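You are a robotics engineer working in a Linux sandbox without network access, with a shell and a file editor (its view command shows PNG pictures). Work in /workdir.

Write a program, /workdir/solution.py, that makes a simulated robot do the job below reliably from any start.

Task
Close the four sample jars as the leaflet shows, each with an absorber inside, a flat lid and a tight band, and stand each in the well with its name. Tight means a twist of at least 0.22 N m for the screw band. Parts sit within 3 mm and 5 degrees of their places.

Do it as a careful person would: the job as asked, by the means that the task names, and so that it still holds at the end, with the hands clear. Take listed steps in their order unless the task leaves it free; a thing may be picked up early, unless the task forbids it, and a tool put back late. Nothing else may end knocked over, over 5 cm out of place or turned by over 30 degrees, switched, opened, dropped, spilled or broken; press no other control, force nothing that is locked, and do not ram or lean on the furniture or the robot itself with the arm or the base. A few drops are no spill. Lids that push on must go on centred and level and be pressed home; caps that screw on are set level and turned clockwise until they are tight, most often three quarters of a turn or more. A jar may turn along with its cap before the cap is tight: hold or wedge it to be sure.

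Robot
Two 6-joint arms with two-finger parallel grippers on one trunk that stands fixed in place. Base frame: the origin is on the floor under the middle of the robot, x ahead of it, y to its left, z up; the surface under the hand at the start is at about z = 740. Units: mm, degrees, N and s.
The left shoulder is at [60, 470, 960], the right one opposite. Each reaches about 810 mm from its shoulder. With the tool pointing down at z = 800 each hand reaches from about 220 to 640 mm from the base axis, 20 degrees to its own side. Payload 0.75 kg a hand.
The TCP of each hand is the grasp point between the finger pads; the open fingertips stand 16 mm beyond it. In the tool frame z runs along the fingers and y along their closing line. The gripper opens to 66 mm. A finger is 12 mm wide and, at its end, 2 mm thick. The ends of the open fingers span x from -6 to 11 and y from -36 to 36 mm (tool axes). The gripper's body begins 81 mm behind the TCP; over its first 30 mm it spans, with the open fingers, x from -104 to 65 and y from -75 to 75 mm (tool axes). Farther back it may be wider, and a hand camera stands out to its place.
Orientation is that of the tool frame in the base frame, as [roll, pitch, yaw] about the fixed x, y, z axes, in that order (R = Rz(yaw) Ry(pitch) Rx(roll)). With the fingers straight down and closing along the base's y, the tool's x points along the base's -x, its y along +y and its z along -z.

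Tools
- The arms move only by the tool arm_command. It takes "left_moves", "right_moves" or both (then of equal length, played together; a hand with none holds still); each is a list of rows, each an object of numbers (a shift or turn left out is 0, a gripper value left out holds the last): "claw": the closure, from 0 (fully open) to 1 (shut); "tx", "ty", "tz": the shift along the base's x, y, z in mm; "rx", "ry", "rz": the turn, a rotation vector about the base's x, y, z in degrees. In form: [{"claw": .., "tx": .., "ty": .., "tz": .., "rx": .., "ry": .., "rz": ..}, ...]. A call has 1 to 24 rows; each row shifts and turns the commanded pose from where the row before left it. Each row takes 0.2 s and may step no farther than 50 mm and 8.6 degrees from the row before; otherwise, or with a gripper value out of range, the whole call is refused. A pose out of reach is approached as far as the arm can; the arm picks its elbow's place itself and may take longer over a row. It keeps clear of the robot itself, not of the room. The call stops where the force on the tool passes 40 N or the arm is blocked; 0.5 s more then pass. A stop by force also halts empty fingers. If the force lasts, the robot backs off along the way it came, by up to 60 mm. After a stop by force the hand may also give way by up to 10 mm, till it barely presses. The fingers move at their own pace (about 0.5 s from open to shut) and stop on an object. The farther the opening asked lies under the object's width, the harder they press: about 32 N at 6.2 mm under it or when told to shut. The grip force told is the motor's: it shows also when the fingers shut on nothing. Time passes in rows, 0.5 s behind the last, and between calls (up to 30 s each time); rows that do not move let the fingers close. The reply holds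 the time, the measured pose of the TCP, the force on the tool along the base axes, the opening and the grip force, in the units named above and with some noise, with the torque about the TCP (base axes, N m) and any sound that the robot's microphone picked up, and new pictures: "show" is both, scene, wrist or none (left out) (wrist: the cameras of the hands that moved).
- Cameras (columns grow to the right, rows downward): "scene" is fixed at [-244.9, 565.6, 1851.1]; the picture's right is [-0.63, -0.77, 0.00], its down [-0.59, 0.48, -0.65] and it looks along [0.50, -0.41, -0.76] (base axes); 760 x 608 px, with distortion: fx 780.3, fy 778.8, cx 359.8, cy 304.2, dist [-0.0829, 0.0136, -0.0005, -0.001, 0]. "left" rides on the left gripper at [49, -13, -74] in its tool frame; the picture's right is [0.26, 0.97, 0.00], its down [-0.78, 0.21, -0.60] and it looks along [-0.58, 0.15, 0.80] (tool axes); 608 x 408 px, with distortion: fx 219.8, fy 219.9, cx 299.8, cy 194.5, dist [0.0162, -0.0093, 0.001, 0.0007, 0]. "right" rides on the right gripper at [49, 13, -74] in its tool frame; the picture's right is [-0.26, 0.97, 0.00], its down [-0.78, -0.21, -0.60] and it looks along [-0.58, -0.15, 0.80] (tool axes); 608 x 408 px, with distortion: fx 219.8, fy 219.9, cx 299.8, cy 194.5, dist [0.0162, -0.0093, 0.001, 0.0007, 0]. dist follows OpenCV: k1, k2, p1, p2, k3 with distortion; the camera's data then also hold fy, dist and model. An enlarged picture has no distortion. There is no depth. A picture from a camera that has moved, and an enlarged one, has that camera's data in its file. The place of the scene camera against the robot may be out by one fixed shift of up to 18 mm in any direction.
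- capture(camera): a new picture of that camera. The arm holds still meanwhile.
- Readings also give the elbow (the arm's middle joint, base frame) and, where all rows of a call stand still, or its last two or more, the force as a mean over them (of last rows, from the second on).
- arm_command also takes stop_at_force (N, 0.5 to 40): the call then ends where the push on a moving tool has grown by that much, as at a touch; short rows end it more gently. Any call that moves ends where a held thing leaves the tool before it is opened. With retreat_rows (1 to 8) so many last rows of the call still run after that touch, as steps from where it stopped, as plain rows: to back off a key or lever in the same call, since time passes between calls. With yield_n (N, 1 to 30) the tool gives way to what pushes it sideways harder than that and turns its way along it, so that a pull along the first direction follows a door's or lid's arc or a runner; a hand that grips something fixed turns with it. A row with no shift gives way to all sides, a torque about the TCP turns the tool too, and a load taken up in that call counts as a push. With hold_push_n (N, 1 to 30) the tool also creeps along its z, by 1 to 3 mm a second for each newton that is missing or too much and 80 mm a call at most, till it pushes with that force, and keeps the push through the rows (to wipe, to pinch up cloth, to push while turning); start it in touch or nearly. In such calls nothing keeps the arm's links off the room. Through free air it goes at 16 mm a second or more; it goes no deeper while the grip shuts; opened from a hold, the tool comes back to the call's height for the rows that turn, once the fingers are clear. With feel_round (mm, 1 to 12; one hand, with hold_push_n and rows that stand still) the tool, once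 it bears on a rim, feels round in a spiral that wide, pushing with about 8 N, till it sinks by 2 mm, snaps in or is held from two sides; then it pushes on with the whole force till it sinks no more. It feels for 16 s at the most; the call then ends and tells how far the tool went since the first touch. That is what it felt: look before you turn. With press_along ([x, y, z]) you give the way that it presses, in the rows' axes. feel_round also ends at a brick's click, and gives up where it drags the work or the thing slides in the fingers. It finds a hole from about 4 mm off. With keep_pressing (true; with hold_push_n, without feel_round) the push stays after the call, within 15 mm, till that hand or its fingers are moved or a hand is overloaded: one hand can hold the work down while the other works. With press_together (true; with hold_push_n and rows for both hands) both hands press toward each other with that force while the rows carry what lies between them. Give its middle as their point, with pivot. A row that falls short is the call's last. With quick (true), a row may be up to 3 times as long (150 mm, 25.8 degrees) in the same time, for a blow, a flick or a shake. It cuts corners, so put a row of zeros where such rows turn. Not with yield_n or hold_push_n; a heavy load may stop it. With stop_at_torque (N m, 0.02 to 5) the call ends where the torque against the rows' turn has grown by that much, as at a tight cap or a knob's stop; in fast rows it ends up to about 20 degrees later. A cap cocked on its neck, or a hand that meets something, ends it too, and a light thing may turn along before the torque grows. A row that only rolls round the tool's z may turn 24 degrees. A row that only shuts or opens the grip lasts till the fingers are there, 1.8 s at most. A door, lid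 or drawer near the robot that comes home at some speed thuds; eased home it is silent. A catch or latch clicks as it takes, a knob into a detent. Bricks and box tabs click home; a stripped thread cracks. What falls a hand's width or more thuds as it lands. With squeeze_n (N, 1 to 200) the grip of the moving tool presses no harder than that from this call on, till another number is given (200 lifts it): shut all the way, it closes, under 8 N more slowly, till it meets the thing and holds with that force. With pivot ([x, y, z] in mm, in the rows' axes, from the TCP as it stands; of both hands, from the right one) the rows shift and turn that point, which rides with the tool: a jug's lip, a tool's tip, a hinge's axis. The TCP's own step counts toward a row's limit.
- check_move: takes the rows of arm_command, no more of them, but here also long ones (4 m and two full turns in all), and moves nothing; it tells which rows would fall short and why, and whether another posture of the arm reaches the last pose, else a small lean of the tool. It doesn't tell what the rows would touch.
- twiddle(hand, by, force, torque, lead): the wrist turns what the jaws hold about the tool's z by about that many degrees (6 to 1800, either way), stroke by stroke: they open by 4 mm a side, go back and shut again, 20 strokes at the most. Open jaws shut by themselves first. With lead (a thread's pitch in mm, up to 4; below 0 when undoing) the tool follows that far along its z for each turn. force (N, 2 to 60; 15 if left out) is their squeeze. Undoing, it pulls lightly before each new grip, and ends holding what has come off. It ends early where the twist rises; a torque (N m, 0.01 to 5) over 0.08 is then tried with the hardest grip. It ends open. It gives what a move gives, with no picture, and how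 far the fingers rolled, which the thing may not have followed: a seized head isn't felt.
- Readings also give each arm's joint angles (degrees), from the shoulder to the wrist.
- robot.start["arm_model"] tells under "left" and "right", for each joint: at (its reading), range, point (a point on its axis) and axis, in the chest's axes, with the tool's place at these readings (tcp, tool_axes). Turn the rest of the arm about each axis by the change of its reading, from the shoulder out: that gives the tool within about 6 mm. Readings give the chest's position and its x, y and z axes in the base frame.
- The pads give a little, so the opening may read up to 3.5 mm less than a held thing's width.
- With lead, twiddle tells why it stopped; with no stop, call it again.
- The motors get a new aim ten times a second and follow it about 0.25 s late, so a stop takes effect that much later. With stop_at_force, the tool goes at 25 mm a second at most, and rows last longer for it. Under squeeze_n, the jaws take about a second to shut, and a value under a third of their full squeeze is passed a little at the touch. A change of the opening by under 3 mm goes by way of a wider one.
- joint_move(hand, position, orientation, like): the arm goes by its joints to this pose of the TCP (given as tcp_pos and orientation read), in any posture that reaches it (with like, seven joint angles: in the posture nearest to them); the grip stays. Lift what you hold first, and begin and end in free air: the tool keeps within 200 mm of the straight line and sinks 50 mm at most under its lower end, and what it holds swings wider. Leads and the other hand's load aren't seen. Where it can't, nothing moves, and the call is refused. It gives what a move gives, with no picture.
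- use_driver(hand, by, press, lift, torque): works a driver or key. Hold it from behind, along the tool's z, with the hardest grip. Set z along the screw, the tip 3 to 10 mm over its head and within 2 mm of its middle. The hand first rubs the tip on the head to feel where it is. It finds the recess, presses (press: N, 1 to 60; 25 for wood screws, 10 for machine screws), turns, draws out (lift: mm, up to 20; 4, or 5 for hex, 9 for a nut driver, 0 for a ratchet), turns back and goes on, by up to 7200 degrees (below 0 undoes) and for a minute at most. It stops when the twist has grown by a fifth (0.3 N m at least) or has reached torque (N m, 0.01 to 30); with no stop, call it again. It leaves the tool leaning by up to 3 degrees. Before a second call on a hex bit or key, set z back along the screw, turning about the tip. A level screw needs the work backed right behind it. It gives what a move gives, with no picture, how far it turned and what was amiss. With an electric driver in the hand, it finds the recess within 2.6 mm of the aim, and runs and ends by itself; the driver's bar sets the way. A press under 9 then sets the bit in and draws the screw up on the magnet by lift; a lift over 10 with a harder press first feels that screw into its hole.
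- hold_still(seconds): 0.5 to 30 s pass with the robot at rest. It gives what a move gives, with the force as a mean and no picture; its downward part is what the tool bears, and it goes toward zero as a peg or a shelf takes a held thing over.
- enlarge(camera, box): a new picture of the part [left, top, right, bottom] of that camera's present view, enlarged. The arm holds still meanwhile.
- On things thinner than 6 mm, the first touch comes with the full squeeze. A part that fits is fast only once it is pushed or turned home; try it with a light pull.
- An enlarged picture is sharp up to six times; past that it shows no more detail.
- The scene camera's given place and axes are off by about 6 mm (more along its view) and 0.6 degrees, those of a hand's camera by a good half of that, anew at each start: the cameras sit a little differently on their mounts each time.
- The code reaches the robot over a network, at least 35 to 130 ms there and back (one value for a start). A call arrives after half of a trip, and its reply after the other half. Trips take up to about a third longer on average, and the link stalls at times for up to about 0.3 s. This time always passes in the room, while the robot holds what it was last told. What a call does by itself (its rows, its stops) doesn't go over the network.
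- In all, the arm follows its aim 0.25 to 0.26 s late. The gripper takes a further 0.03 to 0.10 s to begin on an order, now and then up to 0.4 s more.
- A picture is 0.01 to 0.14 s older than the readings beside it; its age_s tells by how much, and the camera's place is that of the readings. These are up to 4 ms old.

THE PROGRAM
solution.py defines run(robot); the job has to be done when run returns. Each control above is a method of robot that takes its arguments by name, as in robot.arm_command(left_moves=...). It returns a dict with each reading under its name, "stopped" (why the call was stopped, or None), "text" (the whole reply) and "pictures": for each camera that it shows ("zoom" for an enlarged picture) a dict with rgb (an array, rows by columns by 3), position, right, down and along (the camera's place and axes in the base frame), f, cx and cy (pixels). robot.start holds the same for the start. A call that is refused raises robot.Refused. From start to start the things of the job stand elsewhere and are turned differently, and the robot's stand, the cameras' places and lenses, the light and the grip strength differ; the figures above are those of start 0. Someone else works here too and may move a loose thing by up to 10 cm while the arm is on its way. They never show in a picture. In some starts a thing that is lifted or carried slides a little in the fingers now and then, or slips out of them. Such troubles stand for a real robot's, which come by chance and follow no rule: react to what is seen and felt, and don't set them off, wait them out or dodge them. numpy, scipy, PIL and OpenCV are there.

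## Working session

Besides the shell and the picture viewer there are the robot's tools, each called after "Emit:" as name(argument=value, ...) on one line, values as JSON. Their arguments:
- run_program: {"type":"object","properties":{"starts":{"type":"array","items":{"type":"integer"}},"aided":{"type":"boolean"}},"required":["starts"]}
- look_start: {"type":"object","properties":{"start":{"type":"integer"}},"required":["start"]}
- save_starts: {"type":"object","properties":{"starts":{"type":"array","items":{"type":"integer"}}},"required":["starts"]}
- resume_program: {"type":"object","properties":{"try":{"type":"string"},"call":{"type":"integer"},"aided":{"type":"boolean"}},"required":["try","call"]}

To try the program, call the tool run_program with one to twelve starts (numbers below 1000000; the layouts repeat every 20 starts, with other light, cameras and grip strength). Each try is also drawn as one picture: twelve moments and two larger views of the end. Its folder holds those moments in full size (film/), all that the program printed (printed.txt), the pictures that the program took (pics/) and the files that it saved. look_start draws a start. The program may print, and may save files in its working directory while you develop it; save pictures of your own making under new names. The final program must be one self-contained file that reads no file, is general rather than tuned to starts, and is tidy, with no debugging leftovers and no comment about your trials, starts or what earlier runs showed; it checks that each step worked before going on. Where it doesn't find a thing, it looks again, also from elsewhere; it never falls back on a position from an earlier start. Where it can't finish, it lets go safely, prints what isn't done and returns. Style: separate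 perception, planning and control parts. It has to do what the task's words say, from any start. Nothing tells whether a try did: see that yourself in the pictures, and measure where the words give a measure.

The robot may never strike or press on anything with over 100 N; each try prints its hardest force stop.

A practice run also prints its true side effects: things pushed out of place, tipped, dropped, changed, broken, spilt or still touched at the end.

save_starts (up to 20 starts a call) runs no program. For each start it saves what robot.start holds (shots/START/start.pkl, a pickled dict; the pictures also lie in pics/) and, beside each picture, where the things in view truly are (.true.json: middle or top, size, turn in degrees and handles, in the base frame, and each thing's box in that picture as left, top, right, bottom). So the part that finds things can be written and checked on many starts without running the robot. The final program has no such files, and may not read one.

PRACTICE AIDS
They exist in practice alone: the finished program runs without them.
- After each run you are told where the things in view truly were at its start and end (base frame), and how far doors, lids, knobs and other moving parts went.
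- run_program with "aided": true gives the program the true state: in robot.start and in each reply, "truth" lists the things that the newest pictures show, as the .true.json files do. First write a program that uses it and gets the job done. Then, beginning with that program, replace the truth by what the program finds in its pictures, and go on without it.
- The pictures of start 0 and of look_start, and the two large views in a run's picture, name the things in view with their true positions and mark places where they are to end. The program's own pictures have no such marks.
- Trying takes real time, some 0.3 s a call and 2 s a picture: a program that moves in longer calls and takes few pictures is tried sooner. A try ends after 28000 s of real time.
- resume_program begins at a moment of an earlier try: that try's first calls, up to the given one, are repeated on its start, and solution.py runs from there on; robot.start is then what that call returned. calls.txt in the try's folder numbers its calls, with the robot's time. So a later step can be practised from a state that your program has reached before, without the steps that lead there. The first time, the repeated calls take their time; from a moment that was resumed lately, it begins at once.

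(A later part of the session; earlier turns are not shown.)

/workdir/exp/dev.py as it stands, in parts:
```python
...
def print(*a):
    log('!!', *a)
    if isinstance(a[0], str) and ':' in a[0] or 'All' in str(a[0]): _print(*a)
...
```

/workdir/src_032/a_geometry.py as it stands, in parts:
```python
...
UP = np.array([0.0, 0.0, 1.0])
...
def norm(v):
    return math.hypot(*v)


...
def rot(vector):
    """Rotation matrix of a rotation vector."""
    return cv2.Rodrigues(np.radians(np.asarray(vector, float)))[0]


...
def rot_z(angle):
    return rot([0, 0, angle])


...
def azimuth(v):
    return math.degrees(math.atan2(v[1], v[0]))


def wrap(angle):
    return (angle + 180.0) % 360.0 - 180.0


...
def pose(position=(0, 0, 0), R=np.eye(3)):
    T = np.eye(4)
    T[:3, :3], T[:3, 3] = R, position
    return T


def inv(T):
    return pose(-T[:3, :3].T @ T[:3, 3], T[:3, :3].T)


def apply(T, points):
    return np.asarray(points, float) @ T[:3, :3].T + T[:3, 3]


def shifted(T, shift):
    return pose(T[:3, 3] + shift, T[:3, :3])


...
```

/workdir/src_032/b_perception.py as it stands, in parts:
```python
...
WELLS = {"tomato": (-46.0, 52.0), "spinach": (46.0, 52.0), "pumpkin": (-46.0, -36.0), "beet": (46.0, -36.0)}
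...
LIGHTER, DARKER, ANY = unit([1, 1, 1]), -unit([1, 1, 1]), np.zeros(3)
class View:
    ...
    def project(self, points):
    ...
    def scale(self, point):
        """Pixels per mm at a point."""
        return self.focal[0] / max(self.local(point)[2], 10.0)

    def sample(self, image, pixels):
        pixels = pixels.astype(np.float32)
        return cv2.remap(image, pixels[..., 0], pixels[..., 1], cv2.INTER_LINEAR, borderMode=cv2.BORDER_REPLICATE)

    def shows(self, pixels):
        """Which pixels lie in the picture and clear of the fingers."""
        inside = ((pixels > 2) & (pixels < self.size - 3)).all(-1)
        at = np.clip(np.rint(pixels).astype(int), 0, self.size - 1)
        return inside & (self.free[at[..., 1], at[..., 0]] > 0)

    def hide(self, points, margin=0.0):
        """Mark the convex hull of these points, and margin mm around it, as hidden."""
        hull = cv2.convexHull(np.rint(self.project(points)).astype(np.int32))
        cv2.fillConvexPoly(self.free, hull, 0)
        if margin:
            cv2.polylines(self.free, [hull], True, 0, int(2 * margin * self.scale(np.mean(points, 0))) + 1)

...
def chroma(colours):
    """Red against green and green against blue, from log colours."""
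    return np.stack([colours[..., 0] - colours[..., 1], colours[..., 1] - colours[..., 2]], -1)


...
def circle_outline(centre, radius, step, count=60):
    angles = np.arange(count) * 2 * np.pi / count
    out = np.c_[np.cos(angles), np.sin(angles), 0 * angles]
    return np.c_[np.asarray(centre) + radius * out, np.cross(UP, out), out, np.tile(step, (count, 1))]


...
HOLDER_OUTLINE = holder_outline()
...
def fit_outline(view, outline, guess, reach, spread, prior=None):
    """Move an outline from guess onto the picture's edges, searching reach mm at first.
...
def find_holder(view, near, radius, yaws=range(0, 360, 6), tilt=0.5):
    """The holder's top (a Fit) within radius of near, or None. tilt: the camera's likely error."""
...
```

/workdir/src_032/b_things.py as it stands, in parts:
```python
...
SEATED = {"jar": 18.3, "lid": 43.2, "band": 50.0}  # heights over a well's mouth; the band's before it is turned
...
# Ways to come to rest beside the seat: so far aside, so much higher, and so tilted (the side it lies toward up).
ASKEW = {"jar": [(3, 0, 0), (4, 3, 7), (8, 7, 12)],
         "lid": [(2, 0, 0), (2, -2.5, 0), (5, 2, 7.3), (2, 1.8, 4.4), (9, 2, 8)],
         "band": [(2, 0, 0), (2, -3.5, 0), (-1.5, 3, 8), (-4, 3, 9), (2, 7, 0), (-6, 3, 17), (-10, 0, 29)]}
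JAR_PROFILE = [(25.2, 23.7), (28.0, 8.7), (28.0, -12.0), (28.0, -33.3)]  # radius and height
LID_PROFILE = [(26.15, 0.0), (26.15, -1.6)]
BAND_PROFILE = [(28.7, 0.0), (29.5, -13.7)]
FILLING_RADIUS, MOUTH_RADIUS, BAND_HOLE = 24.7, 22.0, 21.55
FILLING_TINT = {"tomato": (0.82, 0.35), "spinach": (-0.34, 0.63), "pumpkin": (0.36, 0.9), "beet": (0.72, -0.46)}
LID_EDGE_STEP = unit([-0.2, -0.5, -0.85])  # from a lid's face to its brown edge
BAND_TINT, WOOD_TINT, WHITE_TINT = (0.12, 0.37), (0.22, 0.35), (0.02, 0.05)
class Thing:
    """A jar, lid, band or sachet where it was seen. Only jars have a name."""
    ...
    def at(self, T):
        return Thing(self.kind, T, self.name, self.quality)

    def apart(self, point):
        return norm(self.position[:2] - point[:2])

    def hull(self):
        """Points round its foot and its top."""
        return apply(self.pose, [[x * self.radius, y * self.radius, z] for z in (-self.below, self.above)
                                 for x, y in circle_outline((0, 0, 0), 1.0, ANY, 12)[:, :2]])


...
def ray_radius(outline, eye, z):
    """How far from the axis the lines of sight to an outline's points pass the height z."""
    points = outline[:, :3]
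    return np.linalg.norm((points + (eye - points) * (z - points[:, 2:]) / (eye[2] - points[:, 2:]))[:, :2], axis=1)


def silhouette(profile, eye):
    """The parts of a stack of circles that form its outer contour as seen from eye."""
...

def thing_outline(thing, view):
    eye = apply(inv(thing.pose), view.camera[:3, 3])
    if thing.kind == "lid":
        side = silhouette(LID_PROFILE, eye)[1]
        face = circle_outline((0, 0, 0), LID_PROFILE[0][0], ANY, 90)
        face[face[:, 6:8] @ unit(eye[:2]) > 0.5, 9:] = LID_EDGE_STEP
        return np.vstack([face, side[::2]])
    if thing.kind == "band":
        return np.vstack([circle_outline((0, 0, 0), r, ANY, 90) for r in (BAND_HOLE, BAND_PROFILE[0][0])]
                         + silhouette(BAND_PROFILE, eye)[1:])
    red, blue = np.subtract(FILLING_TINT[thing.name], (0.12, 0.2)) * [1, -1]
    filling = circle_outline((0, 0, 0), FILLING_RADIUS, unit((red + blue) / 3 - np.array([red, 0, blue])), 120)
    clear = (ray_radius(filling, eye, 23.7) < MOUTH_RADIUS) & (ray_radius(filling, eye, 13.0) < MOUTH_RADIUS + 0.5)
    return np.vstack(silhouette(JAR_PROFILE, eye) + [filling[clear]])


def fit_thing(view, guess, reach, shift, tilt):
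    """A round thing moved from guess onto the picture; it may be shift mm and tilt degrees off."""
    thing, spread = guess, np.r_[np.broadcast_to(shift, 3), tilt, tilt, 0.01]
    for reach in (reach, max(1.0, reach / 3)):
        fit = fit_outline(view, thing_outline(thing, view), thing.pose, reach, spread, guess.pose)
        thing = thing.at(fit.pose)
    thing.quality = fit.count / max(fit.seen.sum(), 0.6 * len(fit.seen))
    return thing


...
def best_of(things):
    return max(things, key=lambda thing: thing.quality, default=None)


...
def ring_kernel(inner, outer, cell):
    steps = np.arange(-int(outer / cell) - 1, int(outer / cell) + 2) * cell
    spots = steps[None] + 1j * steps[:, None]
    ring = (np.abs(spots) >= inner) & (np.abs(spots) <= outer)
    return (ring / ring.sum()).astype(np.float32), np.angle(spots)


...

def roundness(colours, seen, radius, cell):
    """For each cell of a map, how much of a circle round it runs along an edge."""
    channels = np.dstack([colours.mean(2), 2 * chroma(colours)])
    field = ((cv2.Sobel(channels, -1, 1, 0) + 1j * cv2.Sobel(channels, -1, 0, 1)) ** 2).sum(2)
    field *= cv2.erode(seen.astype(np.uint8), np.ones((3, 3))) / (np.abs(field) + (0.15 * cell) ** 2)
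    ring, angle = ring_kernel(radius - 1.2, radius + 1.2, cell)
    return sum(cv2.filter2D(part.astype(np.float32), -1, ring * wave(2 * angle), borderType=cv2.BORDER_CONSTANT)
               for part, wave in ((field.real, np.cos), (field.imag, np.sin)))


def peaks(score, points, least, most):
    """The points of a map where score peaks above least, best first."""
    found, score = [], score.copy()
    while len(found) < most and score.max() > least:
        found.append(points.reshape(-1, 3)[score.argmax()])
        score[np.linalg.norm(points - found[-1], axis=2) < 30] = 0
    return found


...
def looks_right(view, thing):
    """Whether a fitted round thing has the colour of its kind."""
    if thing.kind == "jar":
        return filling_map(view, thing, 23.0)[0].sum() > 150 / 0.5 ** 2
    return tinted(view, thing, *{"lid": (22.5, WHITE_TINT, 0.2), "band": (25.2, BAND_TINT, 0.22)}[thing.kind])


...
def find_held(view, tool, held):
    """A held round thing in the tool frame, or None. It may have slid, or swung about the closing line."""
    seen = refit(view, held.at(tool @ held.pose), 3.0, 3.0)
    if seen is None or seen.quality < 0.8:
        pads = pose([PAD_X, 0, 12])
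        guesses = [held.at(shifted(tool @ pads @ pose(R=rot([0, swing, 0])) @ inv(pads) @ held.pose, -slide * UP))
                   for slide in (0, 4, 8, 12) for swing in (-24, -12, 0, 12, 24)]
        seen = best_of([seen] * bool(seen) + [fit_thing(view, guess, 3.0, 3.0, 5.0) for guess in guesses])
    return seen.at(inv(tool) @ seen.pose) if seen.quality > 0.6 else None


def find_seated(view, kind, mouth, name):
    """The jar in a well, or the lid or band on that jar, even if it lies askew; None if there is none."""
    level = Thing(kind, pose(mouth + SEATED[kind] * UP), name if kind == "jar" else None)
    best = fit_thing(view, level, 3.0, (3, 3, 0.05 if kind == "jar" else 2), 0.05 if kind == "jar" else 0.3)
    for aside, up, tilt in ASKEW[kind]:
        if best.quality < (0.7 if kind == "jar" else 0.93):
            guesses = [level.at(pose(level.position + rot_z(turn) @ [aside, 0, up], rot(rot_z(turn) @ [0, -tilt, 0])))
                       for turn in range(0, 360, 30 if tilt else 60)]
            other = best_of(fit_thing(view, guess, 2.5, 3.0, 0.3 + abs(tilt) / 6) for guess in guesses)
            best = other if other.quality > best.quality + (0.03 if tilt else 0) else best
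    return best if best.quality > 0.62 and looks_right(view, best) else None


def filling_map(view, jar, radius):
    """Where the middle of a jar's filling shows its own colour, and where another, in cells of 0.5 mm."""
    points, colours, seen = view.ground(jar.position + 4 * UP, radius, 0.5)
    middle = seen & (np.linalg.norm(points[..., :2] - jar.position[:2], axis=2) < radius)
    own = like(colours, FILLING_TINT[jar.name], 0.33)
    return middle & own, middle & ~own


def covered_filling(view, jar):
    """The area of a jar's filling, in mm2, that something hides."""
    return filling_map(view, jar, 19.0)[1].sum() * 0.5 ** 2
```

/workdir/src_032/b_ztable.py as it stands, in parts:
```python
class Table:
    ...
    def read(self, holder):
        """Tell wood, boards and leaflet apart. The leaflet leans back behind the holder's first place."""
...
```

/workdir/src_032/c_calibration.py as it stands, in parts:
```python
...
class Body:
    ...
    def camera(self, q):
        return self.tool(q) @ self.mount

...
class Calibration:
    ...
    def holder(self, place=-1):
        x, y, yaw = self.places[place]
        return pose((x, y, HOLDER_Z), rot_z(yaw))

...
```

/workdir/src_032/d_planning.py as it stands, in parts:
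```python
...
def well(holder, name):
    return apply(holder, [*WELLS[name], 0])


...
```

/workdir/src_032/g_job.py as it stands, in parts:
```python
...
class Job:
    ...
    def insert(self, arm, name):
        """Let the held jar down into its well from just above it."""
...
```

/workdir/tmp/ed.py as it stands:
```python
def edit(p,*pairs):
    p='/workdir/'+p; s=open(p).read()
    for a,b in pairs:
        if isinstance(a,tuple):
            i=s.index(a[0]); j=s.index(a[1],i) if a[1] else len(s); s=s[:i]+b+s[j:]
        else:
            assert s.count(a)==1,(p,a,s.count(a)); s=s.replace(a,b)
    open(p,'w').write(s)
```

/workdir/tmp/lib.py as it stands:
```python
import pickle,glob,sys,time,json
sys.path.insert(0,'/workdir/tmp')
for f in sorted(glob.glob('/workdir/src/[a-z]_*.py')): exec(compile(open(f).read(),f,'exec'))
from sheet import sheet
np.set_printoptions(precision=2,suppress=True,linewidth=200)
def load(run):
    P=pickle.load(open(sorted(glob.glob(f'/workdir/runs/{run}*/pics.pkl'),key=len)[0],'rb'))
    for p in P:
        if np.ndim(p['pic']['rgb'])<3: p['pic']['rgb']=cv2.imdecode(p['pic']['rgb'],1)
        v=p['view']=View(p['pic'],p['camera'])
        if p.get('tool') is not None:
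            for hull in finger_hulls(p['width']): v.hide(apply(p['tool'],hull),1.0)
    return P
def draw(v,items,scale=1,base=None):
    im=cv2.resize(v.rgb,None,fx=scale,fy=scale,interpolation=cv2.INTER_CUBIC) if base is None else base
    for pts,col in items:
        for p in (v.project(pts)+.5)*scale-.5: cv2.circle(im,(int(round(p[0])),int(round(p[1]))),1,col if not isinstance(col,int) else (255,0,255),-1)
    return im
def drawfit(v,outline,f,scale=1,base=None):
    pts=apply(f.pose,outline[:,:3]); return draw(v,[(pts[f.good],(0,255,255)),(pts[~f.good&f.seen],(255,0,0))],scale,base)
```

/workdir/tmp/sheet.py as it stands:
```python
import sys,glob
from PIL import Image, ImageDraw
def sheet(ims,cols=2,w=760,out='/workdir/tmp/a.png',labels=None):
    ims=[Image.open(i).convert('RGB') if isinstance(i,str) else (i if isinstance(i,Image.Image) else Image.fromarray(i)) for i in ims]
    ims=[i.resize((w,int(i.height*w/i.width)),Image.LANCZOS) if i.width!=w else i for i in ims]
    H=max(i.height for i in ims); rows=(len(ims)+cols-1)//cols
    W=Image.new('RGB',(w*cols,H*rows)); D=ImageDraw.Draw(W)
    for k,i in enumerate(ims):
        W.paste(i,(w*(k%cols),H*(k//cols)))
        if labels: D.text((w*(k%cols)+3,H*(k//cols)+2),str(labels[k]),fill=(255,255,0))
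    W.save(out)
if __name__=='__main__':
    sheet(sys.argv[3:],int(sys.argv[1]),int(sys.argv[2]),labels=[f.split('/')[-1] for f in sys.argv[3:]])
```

```bash
cd /workdir; python - <<'E'
import sys; sys.path.insert(0,'tmp')
from ed import edit
edit('src/b_things.py',
('''JAR_PROFILE = [(25.2, 23.7), (28.0, 8.7), (28.0, -12.0), (28.0, -33.3)]  # radius and height
''','''JAR_PROFILE = [(25.2, 23.7), (28.0, 8.7), (28.0, -12.0), (28.0, -33.3)]  # radius and height
SUNK_PROFILE = [(25.2, 23.7), (28.0, 8.7), (28.0, -2.0), (28.0, -12.0), (28.0, -18.0)]  # down to a well's mouth
'''),
('''ASKEW = {"jar": [(3, 0, 0), (4, 3, 7), (8, 7, 12)],
         "lid": [(2, 0, 0), (2, -2.5, 0), (5, 2, 7.3), (2, 1.8, 4.4), (9, 2, 8)],
''','''ASKEW = {"jar": [(4, 3, 7), (8, 7, 12)],
         "lid": [(2, 0, 0), (5, 2, 7.3), (2, 1.8, 4.4), (9, 2, 8)],
'''),
('def thing_outline(thing, view):\n','def thing_outline(thing, view, sunk=False):\n    """The edges that a round thing shows. sunk: it is a jar that stands in a well."""\n'),
('''    return np.vstack(silhouette(JAR_PROFILE, eye) + [filling[clear]])
''','''    return np.vstack((silhouette(SUNK_PROFILE, eye)[:-1] if sunk else silhouette(JAR_PROFILE, eye)) + [filling[clear]])
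'''),
('def fit_thing(view, guess, reach, shift, tilt):','def fit_thing(view, guess, reach, shift, tilt, sunk=False):'),
('fit_outline(view, thing_outline(thing, view), thing.pose','fit_outline(view, thing_outline(thing, view, sunk), thing.pose'),
('''                   for slide in (0, 4, 8, 12) for swing''','''                   for slide in range(0, 21 if held.kind == "jar" else 9, 4) for swing'''),
(('def find_seated(','def filling_map'),'''def find_seated(view, kind, mouth, name):
    """The jar in a well, or the lid or band on that jar, even if it lies askew; None if there is none."""
    sunk = kind == "jar"
    level = Thing(kind, pose(mouth + SEATED[kind] * UP), name if sunk else None)

    def guesses(aside, up, tilt):
        return [level.at(pose(level.position + rot_z(turn) @ [aside, 0, up], rot(rot_z(turn) @ [0, -tilt, 0])))
                for turn in range(0, 360, 30 if tilt else 60)]

    if sunk:
        best = best_of(fit_thing(view, guess, 2.0, (3, 3, 0.05), 0.05, sunk) for guess in [level] + guesses(1.5, 0, 0))
    else:
        best = fit_thing(view, level, 3.0, (3, 3, 2), 0.3)
    for aside, up, tilt in ASKEW[kind]:
        if best.quality < (0.6 if sunk else 0.96):
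            other = best_of(fit_thing(view, guess, 2.5, 3.0, 0.3 + abs(tilt) / 6, sunk) for guess in guesses(aside, up, tilt))
            best = other if other.quality > best.quality + (0.15 if sunk else 0.03 if tilt else 0) else best
    return best if best.quality > {"jar": 0.5, "lid": 0.8, "band": 0.7}[kind] and looks_right(view, best) else None


def loaded_outline(view, holder, tops):
    """What shows of the holder's outline with these things topping its wells, and their own rims."""
    eye, clear, rims = apply(inv(holder), view.camera[:3, 3]), np.ones(len(HOLDER_OUTLINE), bool), []
    for top in tops:
        centre = apply(inv(holder), top.position) + top.above * UP
        foot = centre * [1, 1, 0]
        for z in np.linspace(0, centre[2], 5):
            clear &= ray_radius(HOLDER_OUTLINE[:, :3] - foot, eye - foot, z) > 31.5
        rims += [circle_outline(centre, radius, ANY, 30) for radius in RIMS[top.kind]]
    return np.vstack([HOLDER_OUTLINE[clear]] + rims)


def refit_loaded(view, holder, tops, radius):
    """The holder's top (a Fit) within radius of where it stood, or None. tops are as they stood in it."""
    tops = [top.at(inv(holder) @ top.pose) for top in tops]

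    def fit_from(guess, reach):
        outline = loaded_outline(view, guess, [top.at(guess @ top.pose) for top in tops])
        fit = fit_outline(view, outline, guess, reach, [15, 15, 2, 0.4, 0.4, 6])
        return fit_outline(view, outline, fit.pose, 3.0, [15, 15, 2, 0.4, 0.4, 6], guess)

    best = max((fit_from(holder, reach) for reach in (3.0, 7.0)), key=lambda fit: fit.count)
    steps = np.arange(-int(radius / 12), int(radius / 12) + 1) * 12
    moves = [(x, y, turn) for x in steps for y in steps for turn in (0, -12, 12) if norm((x, y)) <= radius]
    for x, y, turn in sorted(moves if tops else [], key=norm):
        if best.support < 0.75 or best.count < 100:
            best = max(best, fit_from(shifted(holder, (x, y, 0)) @ pose(R=rot_z(turn)), 7.0), key=lambda fit: fit.count)
    if best.support > 0.62 and best.count > 100:
        return best
    return find_holder(view, holder[:3, 3], radius, azimuth(holder[:3, 0]) + np.arange(-24, 25, 6))


'''),
('''FILLING_RADIUS, MOUTH_RADIUS, BAND_HOLE = 24.7, 22.0, 21.55
''','''FILLING_RADIUS, MOUTH_RADIUS, BAND_HOLE = 24.7, 22.0, 21.55
RIMS = {"jar": (), "lid": (26.15,), "band": (BAND_HOLE, 28.7)}  # the plainly seen circles on top of each
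'''))
E
cat > tmp/t20.py <<'E'
# loaded holder fits on all wide pictures that have jars in the holder
from lib import *
from multiprocessing import Pool
def tops_of(p,H,off):
    T=[]
    for name in WELLS:
        w=well(H,name); near=[k for k in p['truth'] if norm(np.array(k['centre'][:2])+off[:2]-w[:2])<8 and k['centre'][2]>775]
        kinds=[k['name'].split()[-1] for k in near]
        kind='band' if 'band' in kinds or p['tag'].startswith(('tighten','return')) else 'lid' if 'lid' in kinds or p['tag'].startswith('add_band') else 'jar' if 'jar' in kinds or p['tag'].startswith(('add_lid','add_sach')) else None
        if kind: T.append(Thing(kind,pose(w+(SEATED[kind]-(4 if p['tag'].startswith('return') else 0))*UP)))
    return T
def one(a):
    run,big=a; P=load(run); out=[]; rng=np.random.default_rng(1)
    for i,p in enumerate(P):
        if p['target'] is not None and not p['tag'].endswith('look_at_holder'): continue
        if not p['tag'].endswith(('examine','look_at_holder','lay_on','insert')): continue
        if big and not p['tag'].endswith('look_at_holder'): continue
        K=[k for k in p['truth'] if k['name'].endswith('holder')]
        if not K: continue
        off=np.array([3,0,0]); H=pose(np.array(K[0]['centre'])+off+[0,0,13],rot_z(K[0]['yaw']))
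        tops=tops_of(p,H,off); v=p['view']
        if p['held']: v.hide(apply(p['tool'],Thing(p['held'][0],p['held'][1]).hull()),1.5)
        D=shifted(H,np.r_[rng.uniform(-1,1,2)*30,0])@pose(R=rot_z(rng.uniform(-12,12))) if big else H
        t0=time.time(); f=refit_loaded(v,D,[t.at(D@inv(H)@t.pose) for t in tops],60. if big else 10.)
        out.append((run[-3:],i,p['hand'][0],p['tag'][:12]+'..'+p['tag'][-8:],''.join(t.kind[0] for t in tops),f and (f.position-H[:3,3]).round(1),f and round(wrap(azimuth(f.pose[:3,0])-K[0]['yaw']),1),f and f.count,f and round(f.support,2),round(time.time()-t0,1)))
    return out
if __name__=='__main__':
    big=len(sys.argv)>1
    R=sum(Pool(2).map(one,[(f'032_start{s}',big) for s in (101,102,103,106,107,108)]),[])
    print(len(R),'none',sum(r[5] is None for r in R))
    G=[r for r in R if r[5] is not None]
    print('count pct',np.percentile([r[7] for r in G],[0,5,50]),'support',np.percentile([r[8] for r in G],[0,5,50]),'time',np.percentile([r[9] for r in R],[50,95,100]))
    for r in R:
        if r[5] is None or norm(r[5][:2])>6.5 or abs(r[5][2])>1.8 or abs(r[6])>2 or r[8]<.72: print(*r)
E
cd tmp; time python t20.py | head -70; time python t20.py big | head -60
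```

```text
410 none 121
count pct [101. 109. 184.] support [0.5  0.62 0.85] time [0.1 1.  1.5]
101 50 l stand_jar/in..r/insert jjjj None None None None 0.5
101 56 l add_sachet/l..t/lay_on jjjj None None None None 0.7
101 60 l add_sachet/l..t/lay_on jjjj None None None None 0.7
101 64 l add_sachet/l..t/lay_on jjjj None None None None 0.4
101 68 l add_sachet/l..t/lay_on jjjj None None None None 0.7
101 72 r add_lid/cove../examine jjjj None None None None 0.7
101 76 r add_lid/cove..r/lay_on jjjl None None None None 0.9
101 78 r add_lid/cove../examine jjjl None None None None 0.8
101 80 r add_lid/cove../examine jjjl None None None None 0.7
101 84 r add_lid/cove..r/lay_on jljl None None None None 0.6
101 86 r add_lid/cove../examine jljl None None None None 0.5
101 91 l add_lid/cove..r/lay_on jljl None None None None 0.4
101 95 r add_lid/cove../examine jljl [2.2 0.5 2.1] 0.1 174 0.87 0.0
101 99 r add_lid/cove..r/lay_on jlll [2.2 0.3 2. ] 0.2 119 0.83 0.0
101 101 r add_lid/cove../examine jlll [2.1 0.2 2.2] 0.2 185 0.8 0.0
101 106 l add_lid/cove..r/lay_on jlll None None None None 0.5
101 111 l add_lid/cove..r/lay_on jlll None None None None 0.6
101 116 l add_lid/cove..r/lay_on jlll None None None None 0.6
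101 118 l add_lid/cove../examine jlll [2.  2.2 0.9] 0.5 111 0.7 0.1
101 125 r add_lid/cove../examine jlll [2.1 0.7 2.4] 0.2 185 0.92 0.0
101 131 r add_lid/cove../examine llll [2.4 0.8 2.3] 0.2 191 0.84 0.0
101 134 r add_band/cov../examine llll [1.9 0.6 2.4] -0.5 116 0.78 0.0
101 138 r add_band/cov..r/lay_on lllb None None None None 0.8
101 140 r add_band/cov../examine lllb [1.6 0.7 2.4] -0.5 136 0.78 0.1
101 146 r add_band/cov..r/lay_on lblb None None None None 0.6
101 148 r add_band/cov../examine lblb [2.  1.1 1.3] -0.4 145 0.69 0.1
101 187 l tighten/exam../examine bbbb None None None None 0.4
101 192 l tighten/exam../examine bbbb [0.7 1.8 0.6] 0.3 180 0.62 0.1
102 53 l stand_jar/in..r/insert jjjj None None None None 0.5
102 59 l add_sachet/l..t/lay_on jjjj None None None None 0.7
102 63 l add_sachet/l..t/lay_on jjjj None None None None 0.9
102 67 l add_sachet/l..t/lay_on jjjj None None None None 0.9
102 71 l add_sachet/l..t/lay_on jjjj None None None None 0.8
102 75 r add_lid/cove../examine jjjj None None None None 0.7
102 77 r add_lid/cove../examine jjjj None None None None 0.5
102 81 r add_lid/cove..r/lay_on jljj None None None None 0.6
102 83 r add_lid/cove../examine jljj None None None None 0.5
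102 85 r add_lid/cove../examine jljj [-1.1  1.3 -0.8] 0.1 142 0.71 0.1
102 91 r add_lid/cove../examine jllj [-0.9  1.4 -0.7] 0.2 159 0.7 0.1
102 104 r add_band/cov../examine llll None None None None 0.7
102 108 r add_band/cov..r/lay_on llll None None None None 0.9
102 110 r add_band/cov../examine llll None None None None 0.7
102 114 r add_band/cov..r/lay_on lllb None None None None 0.9
102 116 r add_band/cov../examine lllb None None None None 0.7
102 118 l add_band/cov../examine lllb [ 0.3  1.3 -0.3] 0.3 157 0.64 0.1
102 121 l add_band/cov..r/lay_on lllb None None None None 0.7
102 129 r add_band/cov..r/lay_on lllb None None None None 0.7
102 133 r add_band/cov../examine lllb [-1.   1.4 -0.3] 0.1 177 0.68 0.2
102 139 r add_band/cov../examine llbb [-1.1  1.4 -1. ] 0.1 180 0.64 0.2
102 156 l add_band/cov../examine blbb [-1.   1.9 -0. ] 0.8 155 0.69 0.1
102 161 l add_band/cov../examine blbb [-1.   2.2 -0.2] 0.5 152 0.67 0.1
102 164 l add_band/cov..r/lay_on blbb None None None None 0.7
102 173 l tighten/exam../examine bbbb [-0.5  1.7 -2.3] 0.6 130 0.77 0.1
102 181 l tighten/exam../examine bbbb [-0.3  0.7 -0.2] 0.9 203 0.69 0.2
102 186 l tighten/exam../examine bbbb [-0.2  1.2  0.5] 0.7 207 0.64 0.1
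103 50 l stand_jar/in..r/insert jj None None None None 0.6
103 52 l stand_jar/ex../examine jj [-0.1 -0.6  0.2] 0.3 160 0.57 0.4
103 64 l stand_jar/in..r/insert jjjj None None None None 0.4
103 70 l add_sachet/l..t/lay_on jjjj None None None None 0.5
103 74 l add_sachet/l..t/lay_on jjjj None None None None 0.4
103 78 l add_sachet/l..t/lay_on jjjj None None None None 0.7
103 82 l add_sachet/l..t/lay_on jjjj None None None None 0.6
103 86 r add_lid/cove../examine jjjj None None None None 0.5
103 90 r add_lid/cove..r/lay_on jljj None None None None 0.7
103 92 r add_lid/cove../examine jljj None None None None 0.5
103 94 r add_lid/cove../examine jljj [-0.3 -0.   1. ] 0.4 158 0.53 0.4
103 98 r add_lid/cove..r/lay_on lljj [-0.3  0.1  0.8] 0.4 152 0.66 0.7
103 106 r add_lid/cove..r/lay_on lljl None None None None 0.7
98 none 19
count pct [104.  130.5 303. ] support [0.52 0.54 0.87] time [1.05 6.41 8.4 ]
101 70 r look_at_hold..t_holder jjjj [2.3 0.7 2.1] 0.1 247 0.54 6.0
101 177 l look_at_hold..t_holder lbbb None None None None 6.5
102 167 l look_at_hold..t_holder blbb None None None None 5.6
102 193 l return_holde..t_holder bbbb None None None None 5.8
102 195 l return_holde..t_holder bbbb [0.6 1.  0.2] 1.1 274 0.52 5.8
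102 196 l return_holde..t_holder bbbb None None None None 5.7
102 199 l return_holde..t_holder bbbb None None None None 6.4
102 200 l return_holde..t_holder bbbb None None None None 6.0
103 172 l look_at_hold..t_holder lbbb None None None None 8.4
106 68 l look_at_hold..t_holder jjjj [20.7 -3.9  0.6] 0.4 111 0.66 6.2
106 85 r look_at_hold..t_holder jjjj [7.1 1.4 1.5] 0.4 135 0.87 1.1
106 118 r look_at_hold..t_holder llll [6.5 0.1 0.9] 0.3 195 0.86 1.0
106 163 l look_at_hold..t_holder blbb None None None None 5.9
106 183 l return_holde..t_holder bbbb None None None None 4.4
106 189 l return_holde..t_holder bbbb None None None None 4.6
106 191 l return_holde..t_holder bbbb [ 4.7 -1.3  0.3] 0.5 232 0.52 5.1
107 83 r look_at_hold..t_holder jjjj [ 2.7 -0.1  1. ] 0.1 254 0.54 4.3
107 165 l add_band/cov..t_holder blbl None None None None 6.1
108 160 l look_at_hold..t_holder bbbl None None None None 7.3
108 181 l return_holde..t_holder bbbb None None None None 6.6
108 182 l return_holde..t_holder bbbb [-5.9  0.4  0.5] -0.2 275 0.54 4.1
108 183 l return_holde..t_holder bbbb None None None None 5.2
108 187 l return_holde..t_holder bbbb None None None None 4.9
108 188 l return_holde..t_holder bbbb None None None None 6.2
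108 192 l return_holde..t_holder bbbb None None None None 8.0
108 193 l return_holde..t_holder bbbb None None None None 4.9
108 196 l return_holde..t_holder bbbb None None None None 5.3
real	1m15.947s
user	2m1.602s
sys	0m2.314s

real	2m20.413s
user	3m34.775s
sys	0m1.334s
```

```bash
cd /workdir/tmp; cat > t21.py <<'E'
from t20 import *
ims=[];labs=[]
for run,idx in (('102',(193,196,75)),('108',(181,183)),('101',(56,72,177,187))):
    P=load('032_start'+run)
    for i in idx:
        p=P[i]; K=[k for k in p['truth'] if k['name'].endswith('holder')][0]; off=np.array([3,0,0])
        H=pose(np.array(K['centre'])+off+[0,0,13],rot_z(K['yaw'])); v=p['view']
        if p['held']: v.hide(apply(p['tool'],Thing(p['held'][0],p['held'][1]).hull()),1.5)
        o=loaded_outline(v,H,tops_of(p,H,off)); f=fit_outline(v,o,H,5.,[15,15,2,.4,.4,6]); f=fit_outline(v,o,f.pose,3.,[15,15,2,.4,.4,6],H)
        im=drawfit(v,o,f,2); c=(v.project(H[:3,3])*2).astype(int); x=int(np.clip(c[0]-320,0,1216-640)); y=int(np.clip(c[1]-230,0,816-460))
        ims.append(im[y:y+460,x:x+640]); labs.append(f'{run} {i} {f.count} {f.support:.2f} {(f.position-H[:3,3]).round(1)}')
sheet(ims,3,640,labels=labs)
E
python t21.py
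```

```text
(no output)
```

View /workdir/tmp/a.png

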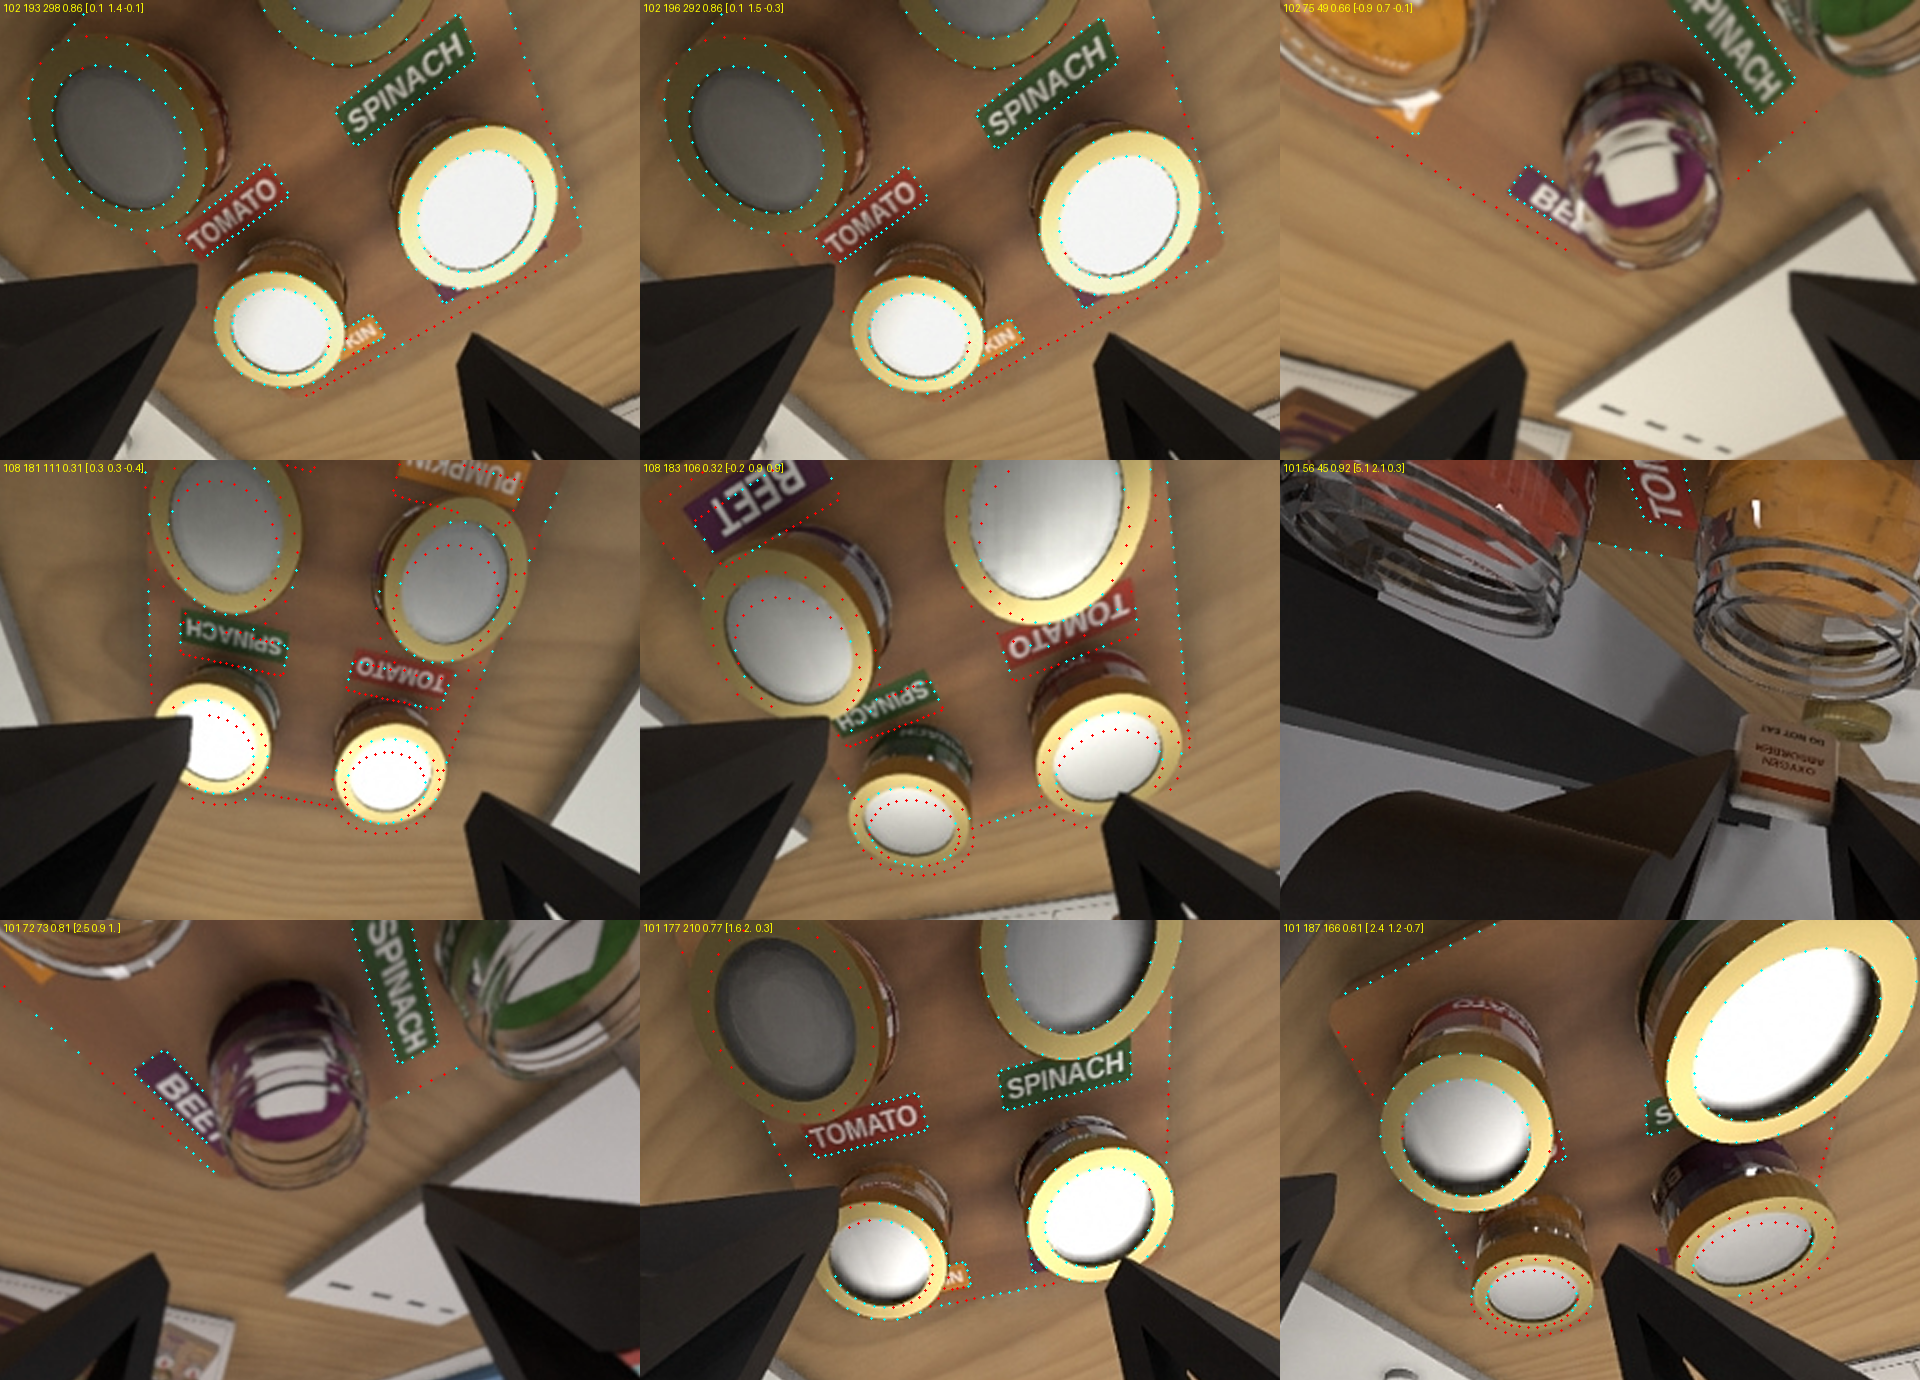

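```bash
cd /workdir; python - <<'E'
import sys; sys.path.insert(0,'tmp')
from ed import edit
edit('src/b_things.py',
(('def roundness(','def peaks('),'''def edge_field(colours, seen, faint):
    """The edges of a picture as complex numbers of size up to 1, whose angle is twice that of the gradient."""
    channels = np.dstack([colours.mean(2), 2 * chroma(colours)])
    field = ((cv2.Sobel(channels, -1, 1, 0) + 1j * cv2.Sobel(channels, -1, 0, 1)) ** 2).sum(2)
    field *= cv2.erode(seen.astype(np.uint8), np.ones((3, 3))) / (np.abs(field) + faint ** 2)
    return field.real.astype(np.float32), field.imag.astype(np.float32)


def roundness(colours, seen, radius, cell):
    """For each cell of a map, how much of a circle round it runs along an edge."""
    ring, angle = ring_kernel(radius - 1.2, radius + 1.2, cell)
    return sum(cv2.filter2D(part, -1, ring * wave(2 * angle), borderType=cv2.BORDER_CONSTANT)
               for part, wave in zip(edge_field(colours, seen, 0.15 * cell), (np.cos, np.sin)))


'''),
(('def refit_loaded(','def filling_map'),'''def likely_poses(view, outline, T, radius):
    """The few poses within radius of T, and turned a little, in which an outline best runs along edges."""
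    field = cv2.GaussianBlur(np.dstack(edge_field(view.log, view.free, 0.3)), (0, 0), 1.8 * view.scale(T[:3, 3]))
    steps = np.arange(-int(radius / 3), int(radius / 3) + 1) * 3.0
    shifts, found = np.array([(x, y, 0) for x in steps for y in steps if norm((x, y)) <= radius]), []
    for turn in range(-24, 25, 3):
        turned = T @ pose(R=rot_z(turn))
        points = apply(turned, outline[::2, :3]) + shifts[:, None]
        pixels = view.project(points)
        along = view.project(points + outline[::2, 3:6] @ turned[:3, :3].T) - pixels
        edges = view.sample(field, pixels) @ [1, 1j] * np.exp(-2j * np.angle(along @ [1, 1j]))
        score = -(edges.real * view.shows(pixels)).sum(1)
        found.append((score.max(), shifted(turned, shifts[score.argmax()])))
    return [guess for _, guess in sorted(found, key=lambda f: -f[0])[:4]]


def refit_loaded(view, holder, tops, radius):
    """The holder's top (a Fit) within radius of where it stood with these things topping its wells, or None."""
    def fit_from(guess, reach):
        outline = loaded_outline(view, guess, [top.at(guess @ inv(holder) @ top.pose) for top in tops])
        return fit_outline(view, outline, guess, reach, [8, 8, 2, 0.4, 0.4, 4])

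    fit = max((fit_from(holder, reach) for reach in (3.0, 7.0)), key=lambda fit: fit.count)
    if fit.support > 0.72 and fit.count > 60:
        return fit
    guesses = likely_poses(view, loaded_outline(view, holder, tops), holder, radius)
    fit = max([fit] + [fit_from(guess, 3.0) for guess in guesses], key=lambda fit: fit.count)
    return fit if fit.count > 60 and fit.support > max(0.55, 0.8 - fit.count / 1000) else None


'''))
E
cd tmp; python - <<'E'
s=open('t20.py').read()
s=s.replace("norm(r[5][:2])>6.5 or abs(r[5][2])>1.8 or abs(r[6])>2 or r[8]<.72","norm(r[5]-np.median([g[5] for g in G if g[0]==r[0] and g[2]==r[2]],0))>2.5 or abs(r[6])>2")
s=s.replace("if r[5] is None or","if r[5] is None and (big or 'holder' in r[3] or 'examine' in r[3]) or r[5] is not None and (").replace(">2: print",">2): print")
open('t20.py','w').write(s)
E
time python t20.py | head -70; time python t20.py big | head -60
```

```text
410 none 59
count pct [ 61.   77.5 171. ] support [0.61 0.71 0.86] time [0.  0.2 0.2]
101 187 l tighten/exam../examine bbbb None None None None 0.1
102 75 r add_lid/cove../examine jjjj None None None None 0.1
102 104 r add_band/cov../examine llll None None None None 0.2
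102 110 r add_band/cov../examine llll None None None None 0.2
102 116 r add_band/cov../examine lllb None None None None 0.2
103 86 r add_lid/cove../examine jjjj None None None None 0.1
103 92 r add_lid/cove../examine jljj None None None None 0.1
103 180 l tighten/exam../examine bbbb None None None None 0.2
103 198 l tighten/exam../examine bbbb [-1.9 -0.8 -2.4] -0.3 252 0.7 0.2
106 68 l look_at_hold..t_holder jjjj [-1.  -0.6  0.4] 0.4 108 0.73 0.0
106 87 r add_lid/cove../examine jjjj None None None None 0.1
106 126 r add_band/cov../examine llll None None None None 0.2
106 134 r add_band/cov../examine blll None None None None 0.2
106 136 l add_band/cov../examine blll None None None None 0.1
106 174 l tighten/exam../examine bbbb [ 2.8 -2.5 -2.1] 0.7 219 0.61 0.2
106 178 l tighten/exam../examine bbbb None None None None 0.1
107 85 r add_lid/cove../examine jjjj None None None None 0.1
107 124 r add_band/cov../examine llbl None None None None 0.2
107 141 r add_band/cov../examine llbl None None None None 0.1
107 147 r add_band/cov../examine blbl None None None None 0.1
107 159 l add_band/cov../examine blbb None None None None 0.2
107 164 l add_band/cov../examine blbb None None None None 0.2
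108 84 r add_lid/cove../examine jjjj None None None None 0.2
98 none 0
count pct [109.  138.5 300. ] support [0.74 0.79 0.86] time [1.5 2.1 2.5]
real	0m23.246s
user	0m37.023s
sys	0m2.781s

real	1m31.017s
user	2m22.571s
sys	0m4.848s
```

```bash
cd /workdir/tmp; cat > t22.py <<'E'
# find_seated on all examine pictures, with the holder refitted from the wide picture
from t20 import *
def tr(truth,kind,pos,lim=14):
    c=[k for k in truth if k['name'].endswith(kind) and k['centre'][2]>775]
    k=min(c,key=lambda k:norm(np.array(k['centre'][:2])-pos[:2]),default=None)
    return None if k is None or norm(np.array(k['centre'][:2])-pos[:2])>lim else k
def one(run):
    P=load(run); out=[]
    for i,p in enumerate(P):
        if not p['tag'].endswith('examine/look_in'): continue
        mouth=p['target']-34*UP; J,L,B=(tr(p['truth'],k,mouth,18) for k in (' jar','lid','band'))
        if not J: continue
        name=J['name'].split()[0]
        res={k:find_seated(p['view'],k,mouth,name) for k in (('band','lid') if B or p['tag'].startswith(('tighten','add_band')) else ('lid','jar'))}
        out.append((run[-3:],i,p['hand'][0],name,('band',B) if B else ('lid',L) if L else ('jar',J),{k:t and (round(t.quality,2),round(t.tilt,1),round(t.position[2]-mouth[2]-SEATED[k],1),round(t.apart(mouth),1)) for k,t in res.items()}))
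    return out
if __name__=='__main__':
    R=sum(Pool(2).map(one,[f'032_start{s}' for s in (100,101,102,103,104,106,107,108)]),[]); Q={}
    for run,i,h,name,(kind,K),res in R:
        top=next((k for k in res if res[k]),None); good=K['tilt']<2
        ok=top==kind and (res[top][1]<2.8 and -(5.5 if kind=='band' else 2.5)<res[top][2]<3)==good
        if ok: Q.setdefault((kind,good),[]).append(res[top])
        else: print(run,i,h,name,'TRUE',kind,K['centre'],K['tilt'],{k:v and tuple(map(float,v)) for k,v in res.items()})
    for k,v in Q.items(): v=np.array(v); print(k,len(v),'min',v.min(0),'max',v.max(0))
E
time python t22.py
cat > t23.py <<'E'
from lib import *
P=load('032_start104')
for i in (58,59,61):
    p=P[i]; held=Thing(p['held'][0],p['held'][1],p['held'][2]) if p['held'] else None
    print(i,p['tag'],p['width'],held and held.position)
    if held and p['target'] is not None:
        t=find_held(p['view'],p['tool'],held); w=t and t.at(p['tool']@t.pose)
        print('  ',t and (t.position,w.position,w.tilt,t.quality),[(k['centre'],k['tilt']) for k in p['truth'] if k['name']==held.name+' jar'])
E
python t23.py
```

```text
100 82 r spinach TRUE jar [312.0, 120.0, 779.0] 0 {'lid': (0.83, 0.1, -5.7, 1.4), 'jar': (0.93, 0.0, -0.0, 0.9)}
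100 101 r beet TRUE jar [400.0, 130.0, 779.0] 0 {'band': None, 'lid': None}
100 107 r beet TRUE jar [400.0, 130.0, 779.0] 0 {'band': None, 'lid': None}
100 153 r beet TRUE lid [399.0, 129.0, 807.0] 0 {'band': (0.96, 7.8, 1.6, 2.7), 'lid': None}
100 155 l beet TRUE lid [399.0, 129.0, 807.0] 0 {'band': (0.98, 7.3, 2.0, 3.9), 'lid': None}
100 160 l beet TRUE lid [400.0, 129.0, 807.0] 0 {'band': (0.98, 0.2, -1.1, 1.0), 'lid': None}
100 162 r spinach TRUE jar [312.0, 120.0, 779.0] 0 {'band': None, 'lid': None}
100 231 l pumpkin TRUE band [429.0, 30.0, 805.0] 0 {'band': None, 'lid': None}
100 239 l beet TRUE lid [420.0, 120.0, 807.0] 0 {'band': (0.96, 0.3, -0.4, 2.5), 'lid': None}
101 175 r tomato TRUE lid [346.0, 56.0, 807.0] 0 {'band': (0.97, 0.2, -1.4, 1.4), 'lid': None}
101 186 l tomato TRUE lid [346.0, 56.0, 807.0] 0 {'band': (0.98, 0.1, 0.3, 1.1), 'lid': None}
102 103 r beet TRUE jar [403.0, 116.0, 779.0] 0 {'band': None, 'lid': None}
102 130 r spinach TRUE lid [315.0, 113.0, 807.0] 0 {'band': (0.98, 0.3, -1.4, 1.1), 'lid': None}
102 185 l spinach TRUE lid [311.0, 118.0, 807.0] 0 {'band': (0.98, 0.2, -0.3, 3.1), 'lid': None}
103 132 r tomato TRUE lid [337.0, 135.0, 807.0] 0 {'band': (0.96, 0.3, -0.3, 0.6), 'lid': None}
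103 188 l spinach TRUE band [417.0, 130.0, 805.0] 0 {'band': None, 'lid': None}
103 197 l pumpkin TRUE band [311.0, 63.0, 805.0] 0 {'band': None, 'lid': None}
103 200 l tomato TRUE lid [328.0, 150.0, 807.0] 0 {'band': (1.0, 0.1, -0.9, 2.9), 'lid': None}
104 105 l tomato TRUE jar [410.0, 129.0, 779.0] 0 {'lid': None, 'jar': (0.7, 5.8, 0.2, 3.6)}
104 140 r beet TRUE jar [329.0, 32.0, 779.0] 0 {'lid': None, 'jar': (0.62, 4.4, 0.7, 4.5)}
106 125 r spinach TRUE lid [422.0, 117.0, 807.0] 0 {'band': (0.93, 0.2, -0.4, 1.5), 'lid': None}
106 168 l spinach TRUE lid [422.0, 117.0, 807.0] 0 {'band': (1.0, 0.2, 0.2, 1.3), 'lid': None}
107 138 r beet TRUE lid [307.0, 108.0, 807.0] 0 {'band': (0.97, 0.2, 0.0, 0.6), 'lid': None}
107 163 l tomato TRUE band [413.0, 32.0, 811.0] 29 {'band': None, 'lid': None}
107 206 l beet TRUE lid [307.0, 109.0, 807.0] 0 {'band': (0.97, 0.2, -0.9, 1.1), 'lid': None}
108 146 r beet TRUE lid [330.0, 34.0, 807.0] 0 {'band': None, 'lid': None}
108 148 l beet TRUE lid [330.0, 34.0, 807.0] 0 {'band': (0.99, 26.0, 2.0, 8.8), 'lid': None}
108 153 l beet TRUE lid [330.0, 34.0, 807.0] 0 {'band': (0.98, 7.5, 2.6, 3.5), 'lid': None}
108 158 l beet TRUE lid [329.0, 34.0, 807.0] 0 {'band': (0.98, 0.2, -0.6, 0.5), 'lid': None}
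108 167 l beet TRUE lid [330.0, 34.0, 807.0] 0 {'band': (0.98, 0.1, 0.1, 0.5), 'lid': None}
('jar', True) 61 min [ 0.66  0.   -0.    0.1 ] max [ 1.   0.  -0.   3.4]
('lid', True) 56 min [ 0.89  0.   -1.8   0.1 ] max [1.  1.8 1.8 4. ]
('lid', False) 28 min [ 0.81  4.1  -0.6   1.2 ] max [1.  9.9 6.9 7.9]
('band', False) 31 min [ 0.87  8.2  -0.2   1.  ] max [ 1.  28.7  2.8  9.8]
('band', True) 51 min [ 0.84  0.   -4.7   0.1 ] max [1.  0.3 0.7 6.9]
58 stand_jar/bring_over/check_hold 51.2 [ 3.27  0.   11.84]
   (array([ 4.3 , -0.56, 28.76]), array([319.96, 122.44, 799.88]), 0.3113304941673058, np.float64(0.9517241379310345)) [([320.0, 121.0, 795.0], 1)]
59 stand_jar/insert/check_hold 51.7 [ 0.17  0.   10.52]
   (array([ 1.43, -1.71, 29.7 ]), array([321.54, 118.55, 797.7 ]), 6.872117728741656, np.float64(0.738255033557047)) [([320.0, 120.0, 795.0], 0)]
61 stand_jar/insert/check_hold 51.1 [ 1.34 -1.66  9.88]
   (array([ 2.72, -0.99, 27.2 ]), array([323.49, 124.65, 788.47]), 1.7208376036463002, np.float64(0.9424460431654677)) [([324.0, 123.0, 783.0], 1)]
real	2m25.594s
user	4m40.688s
sys	0m2.540s
```

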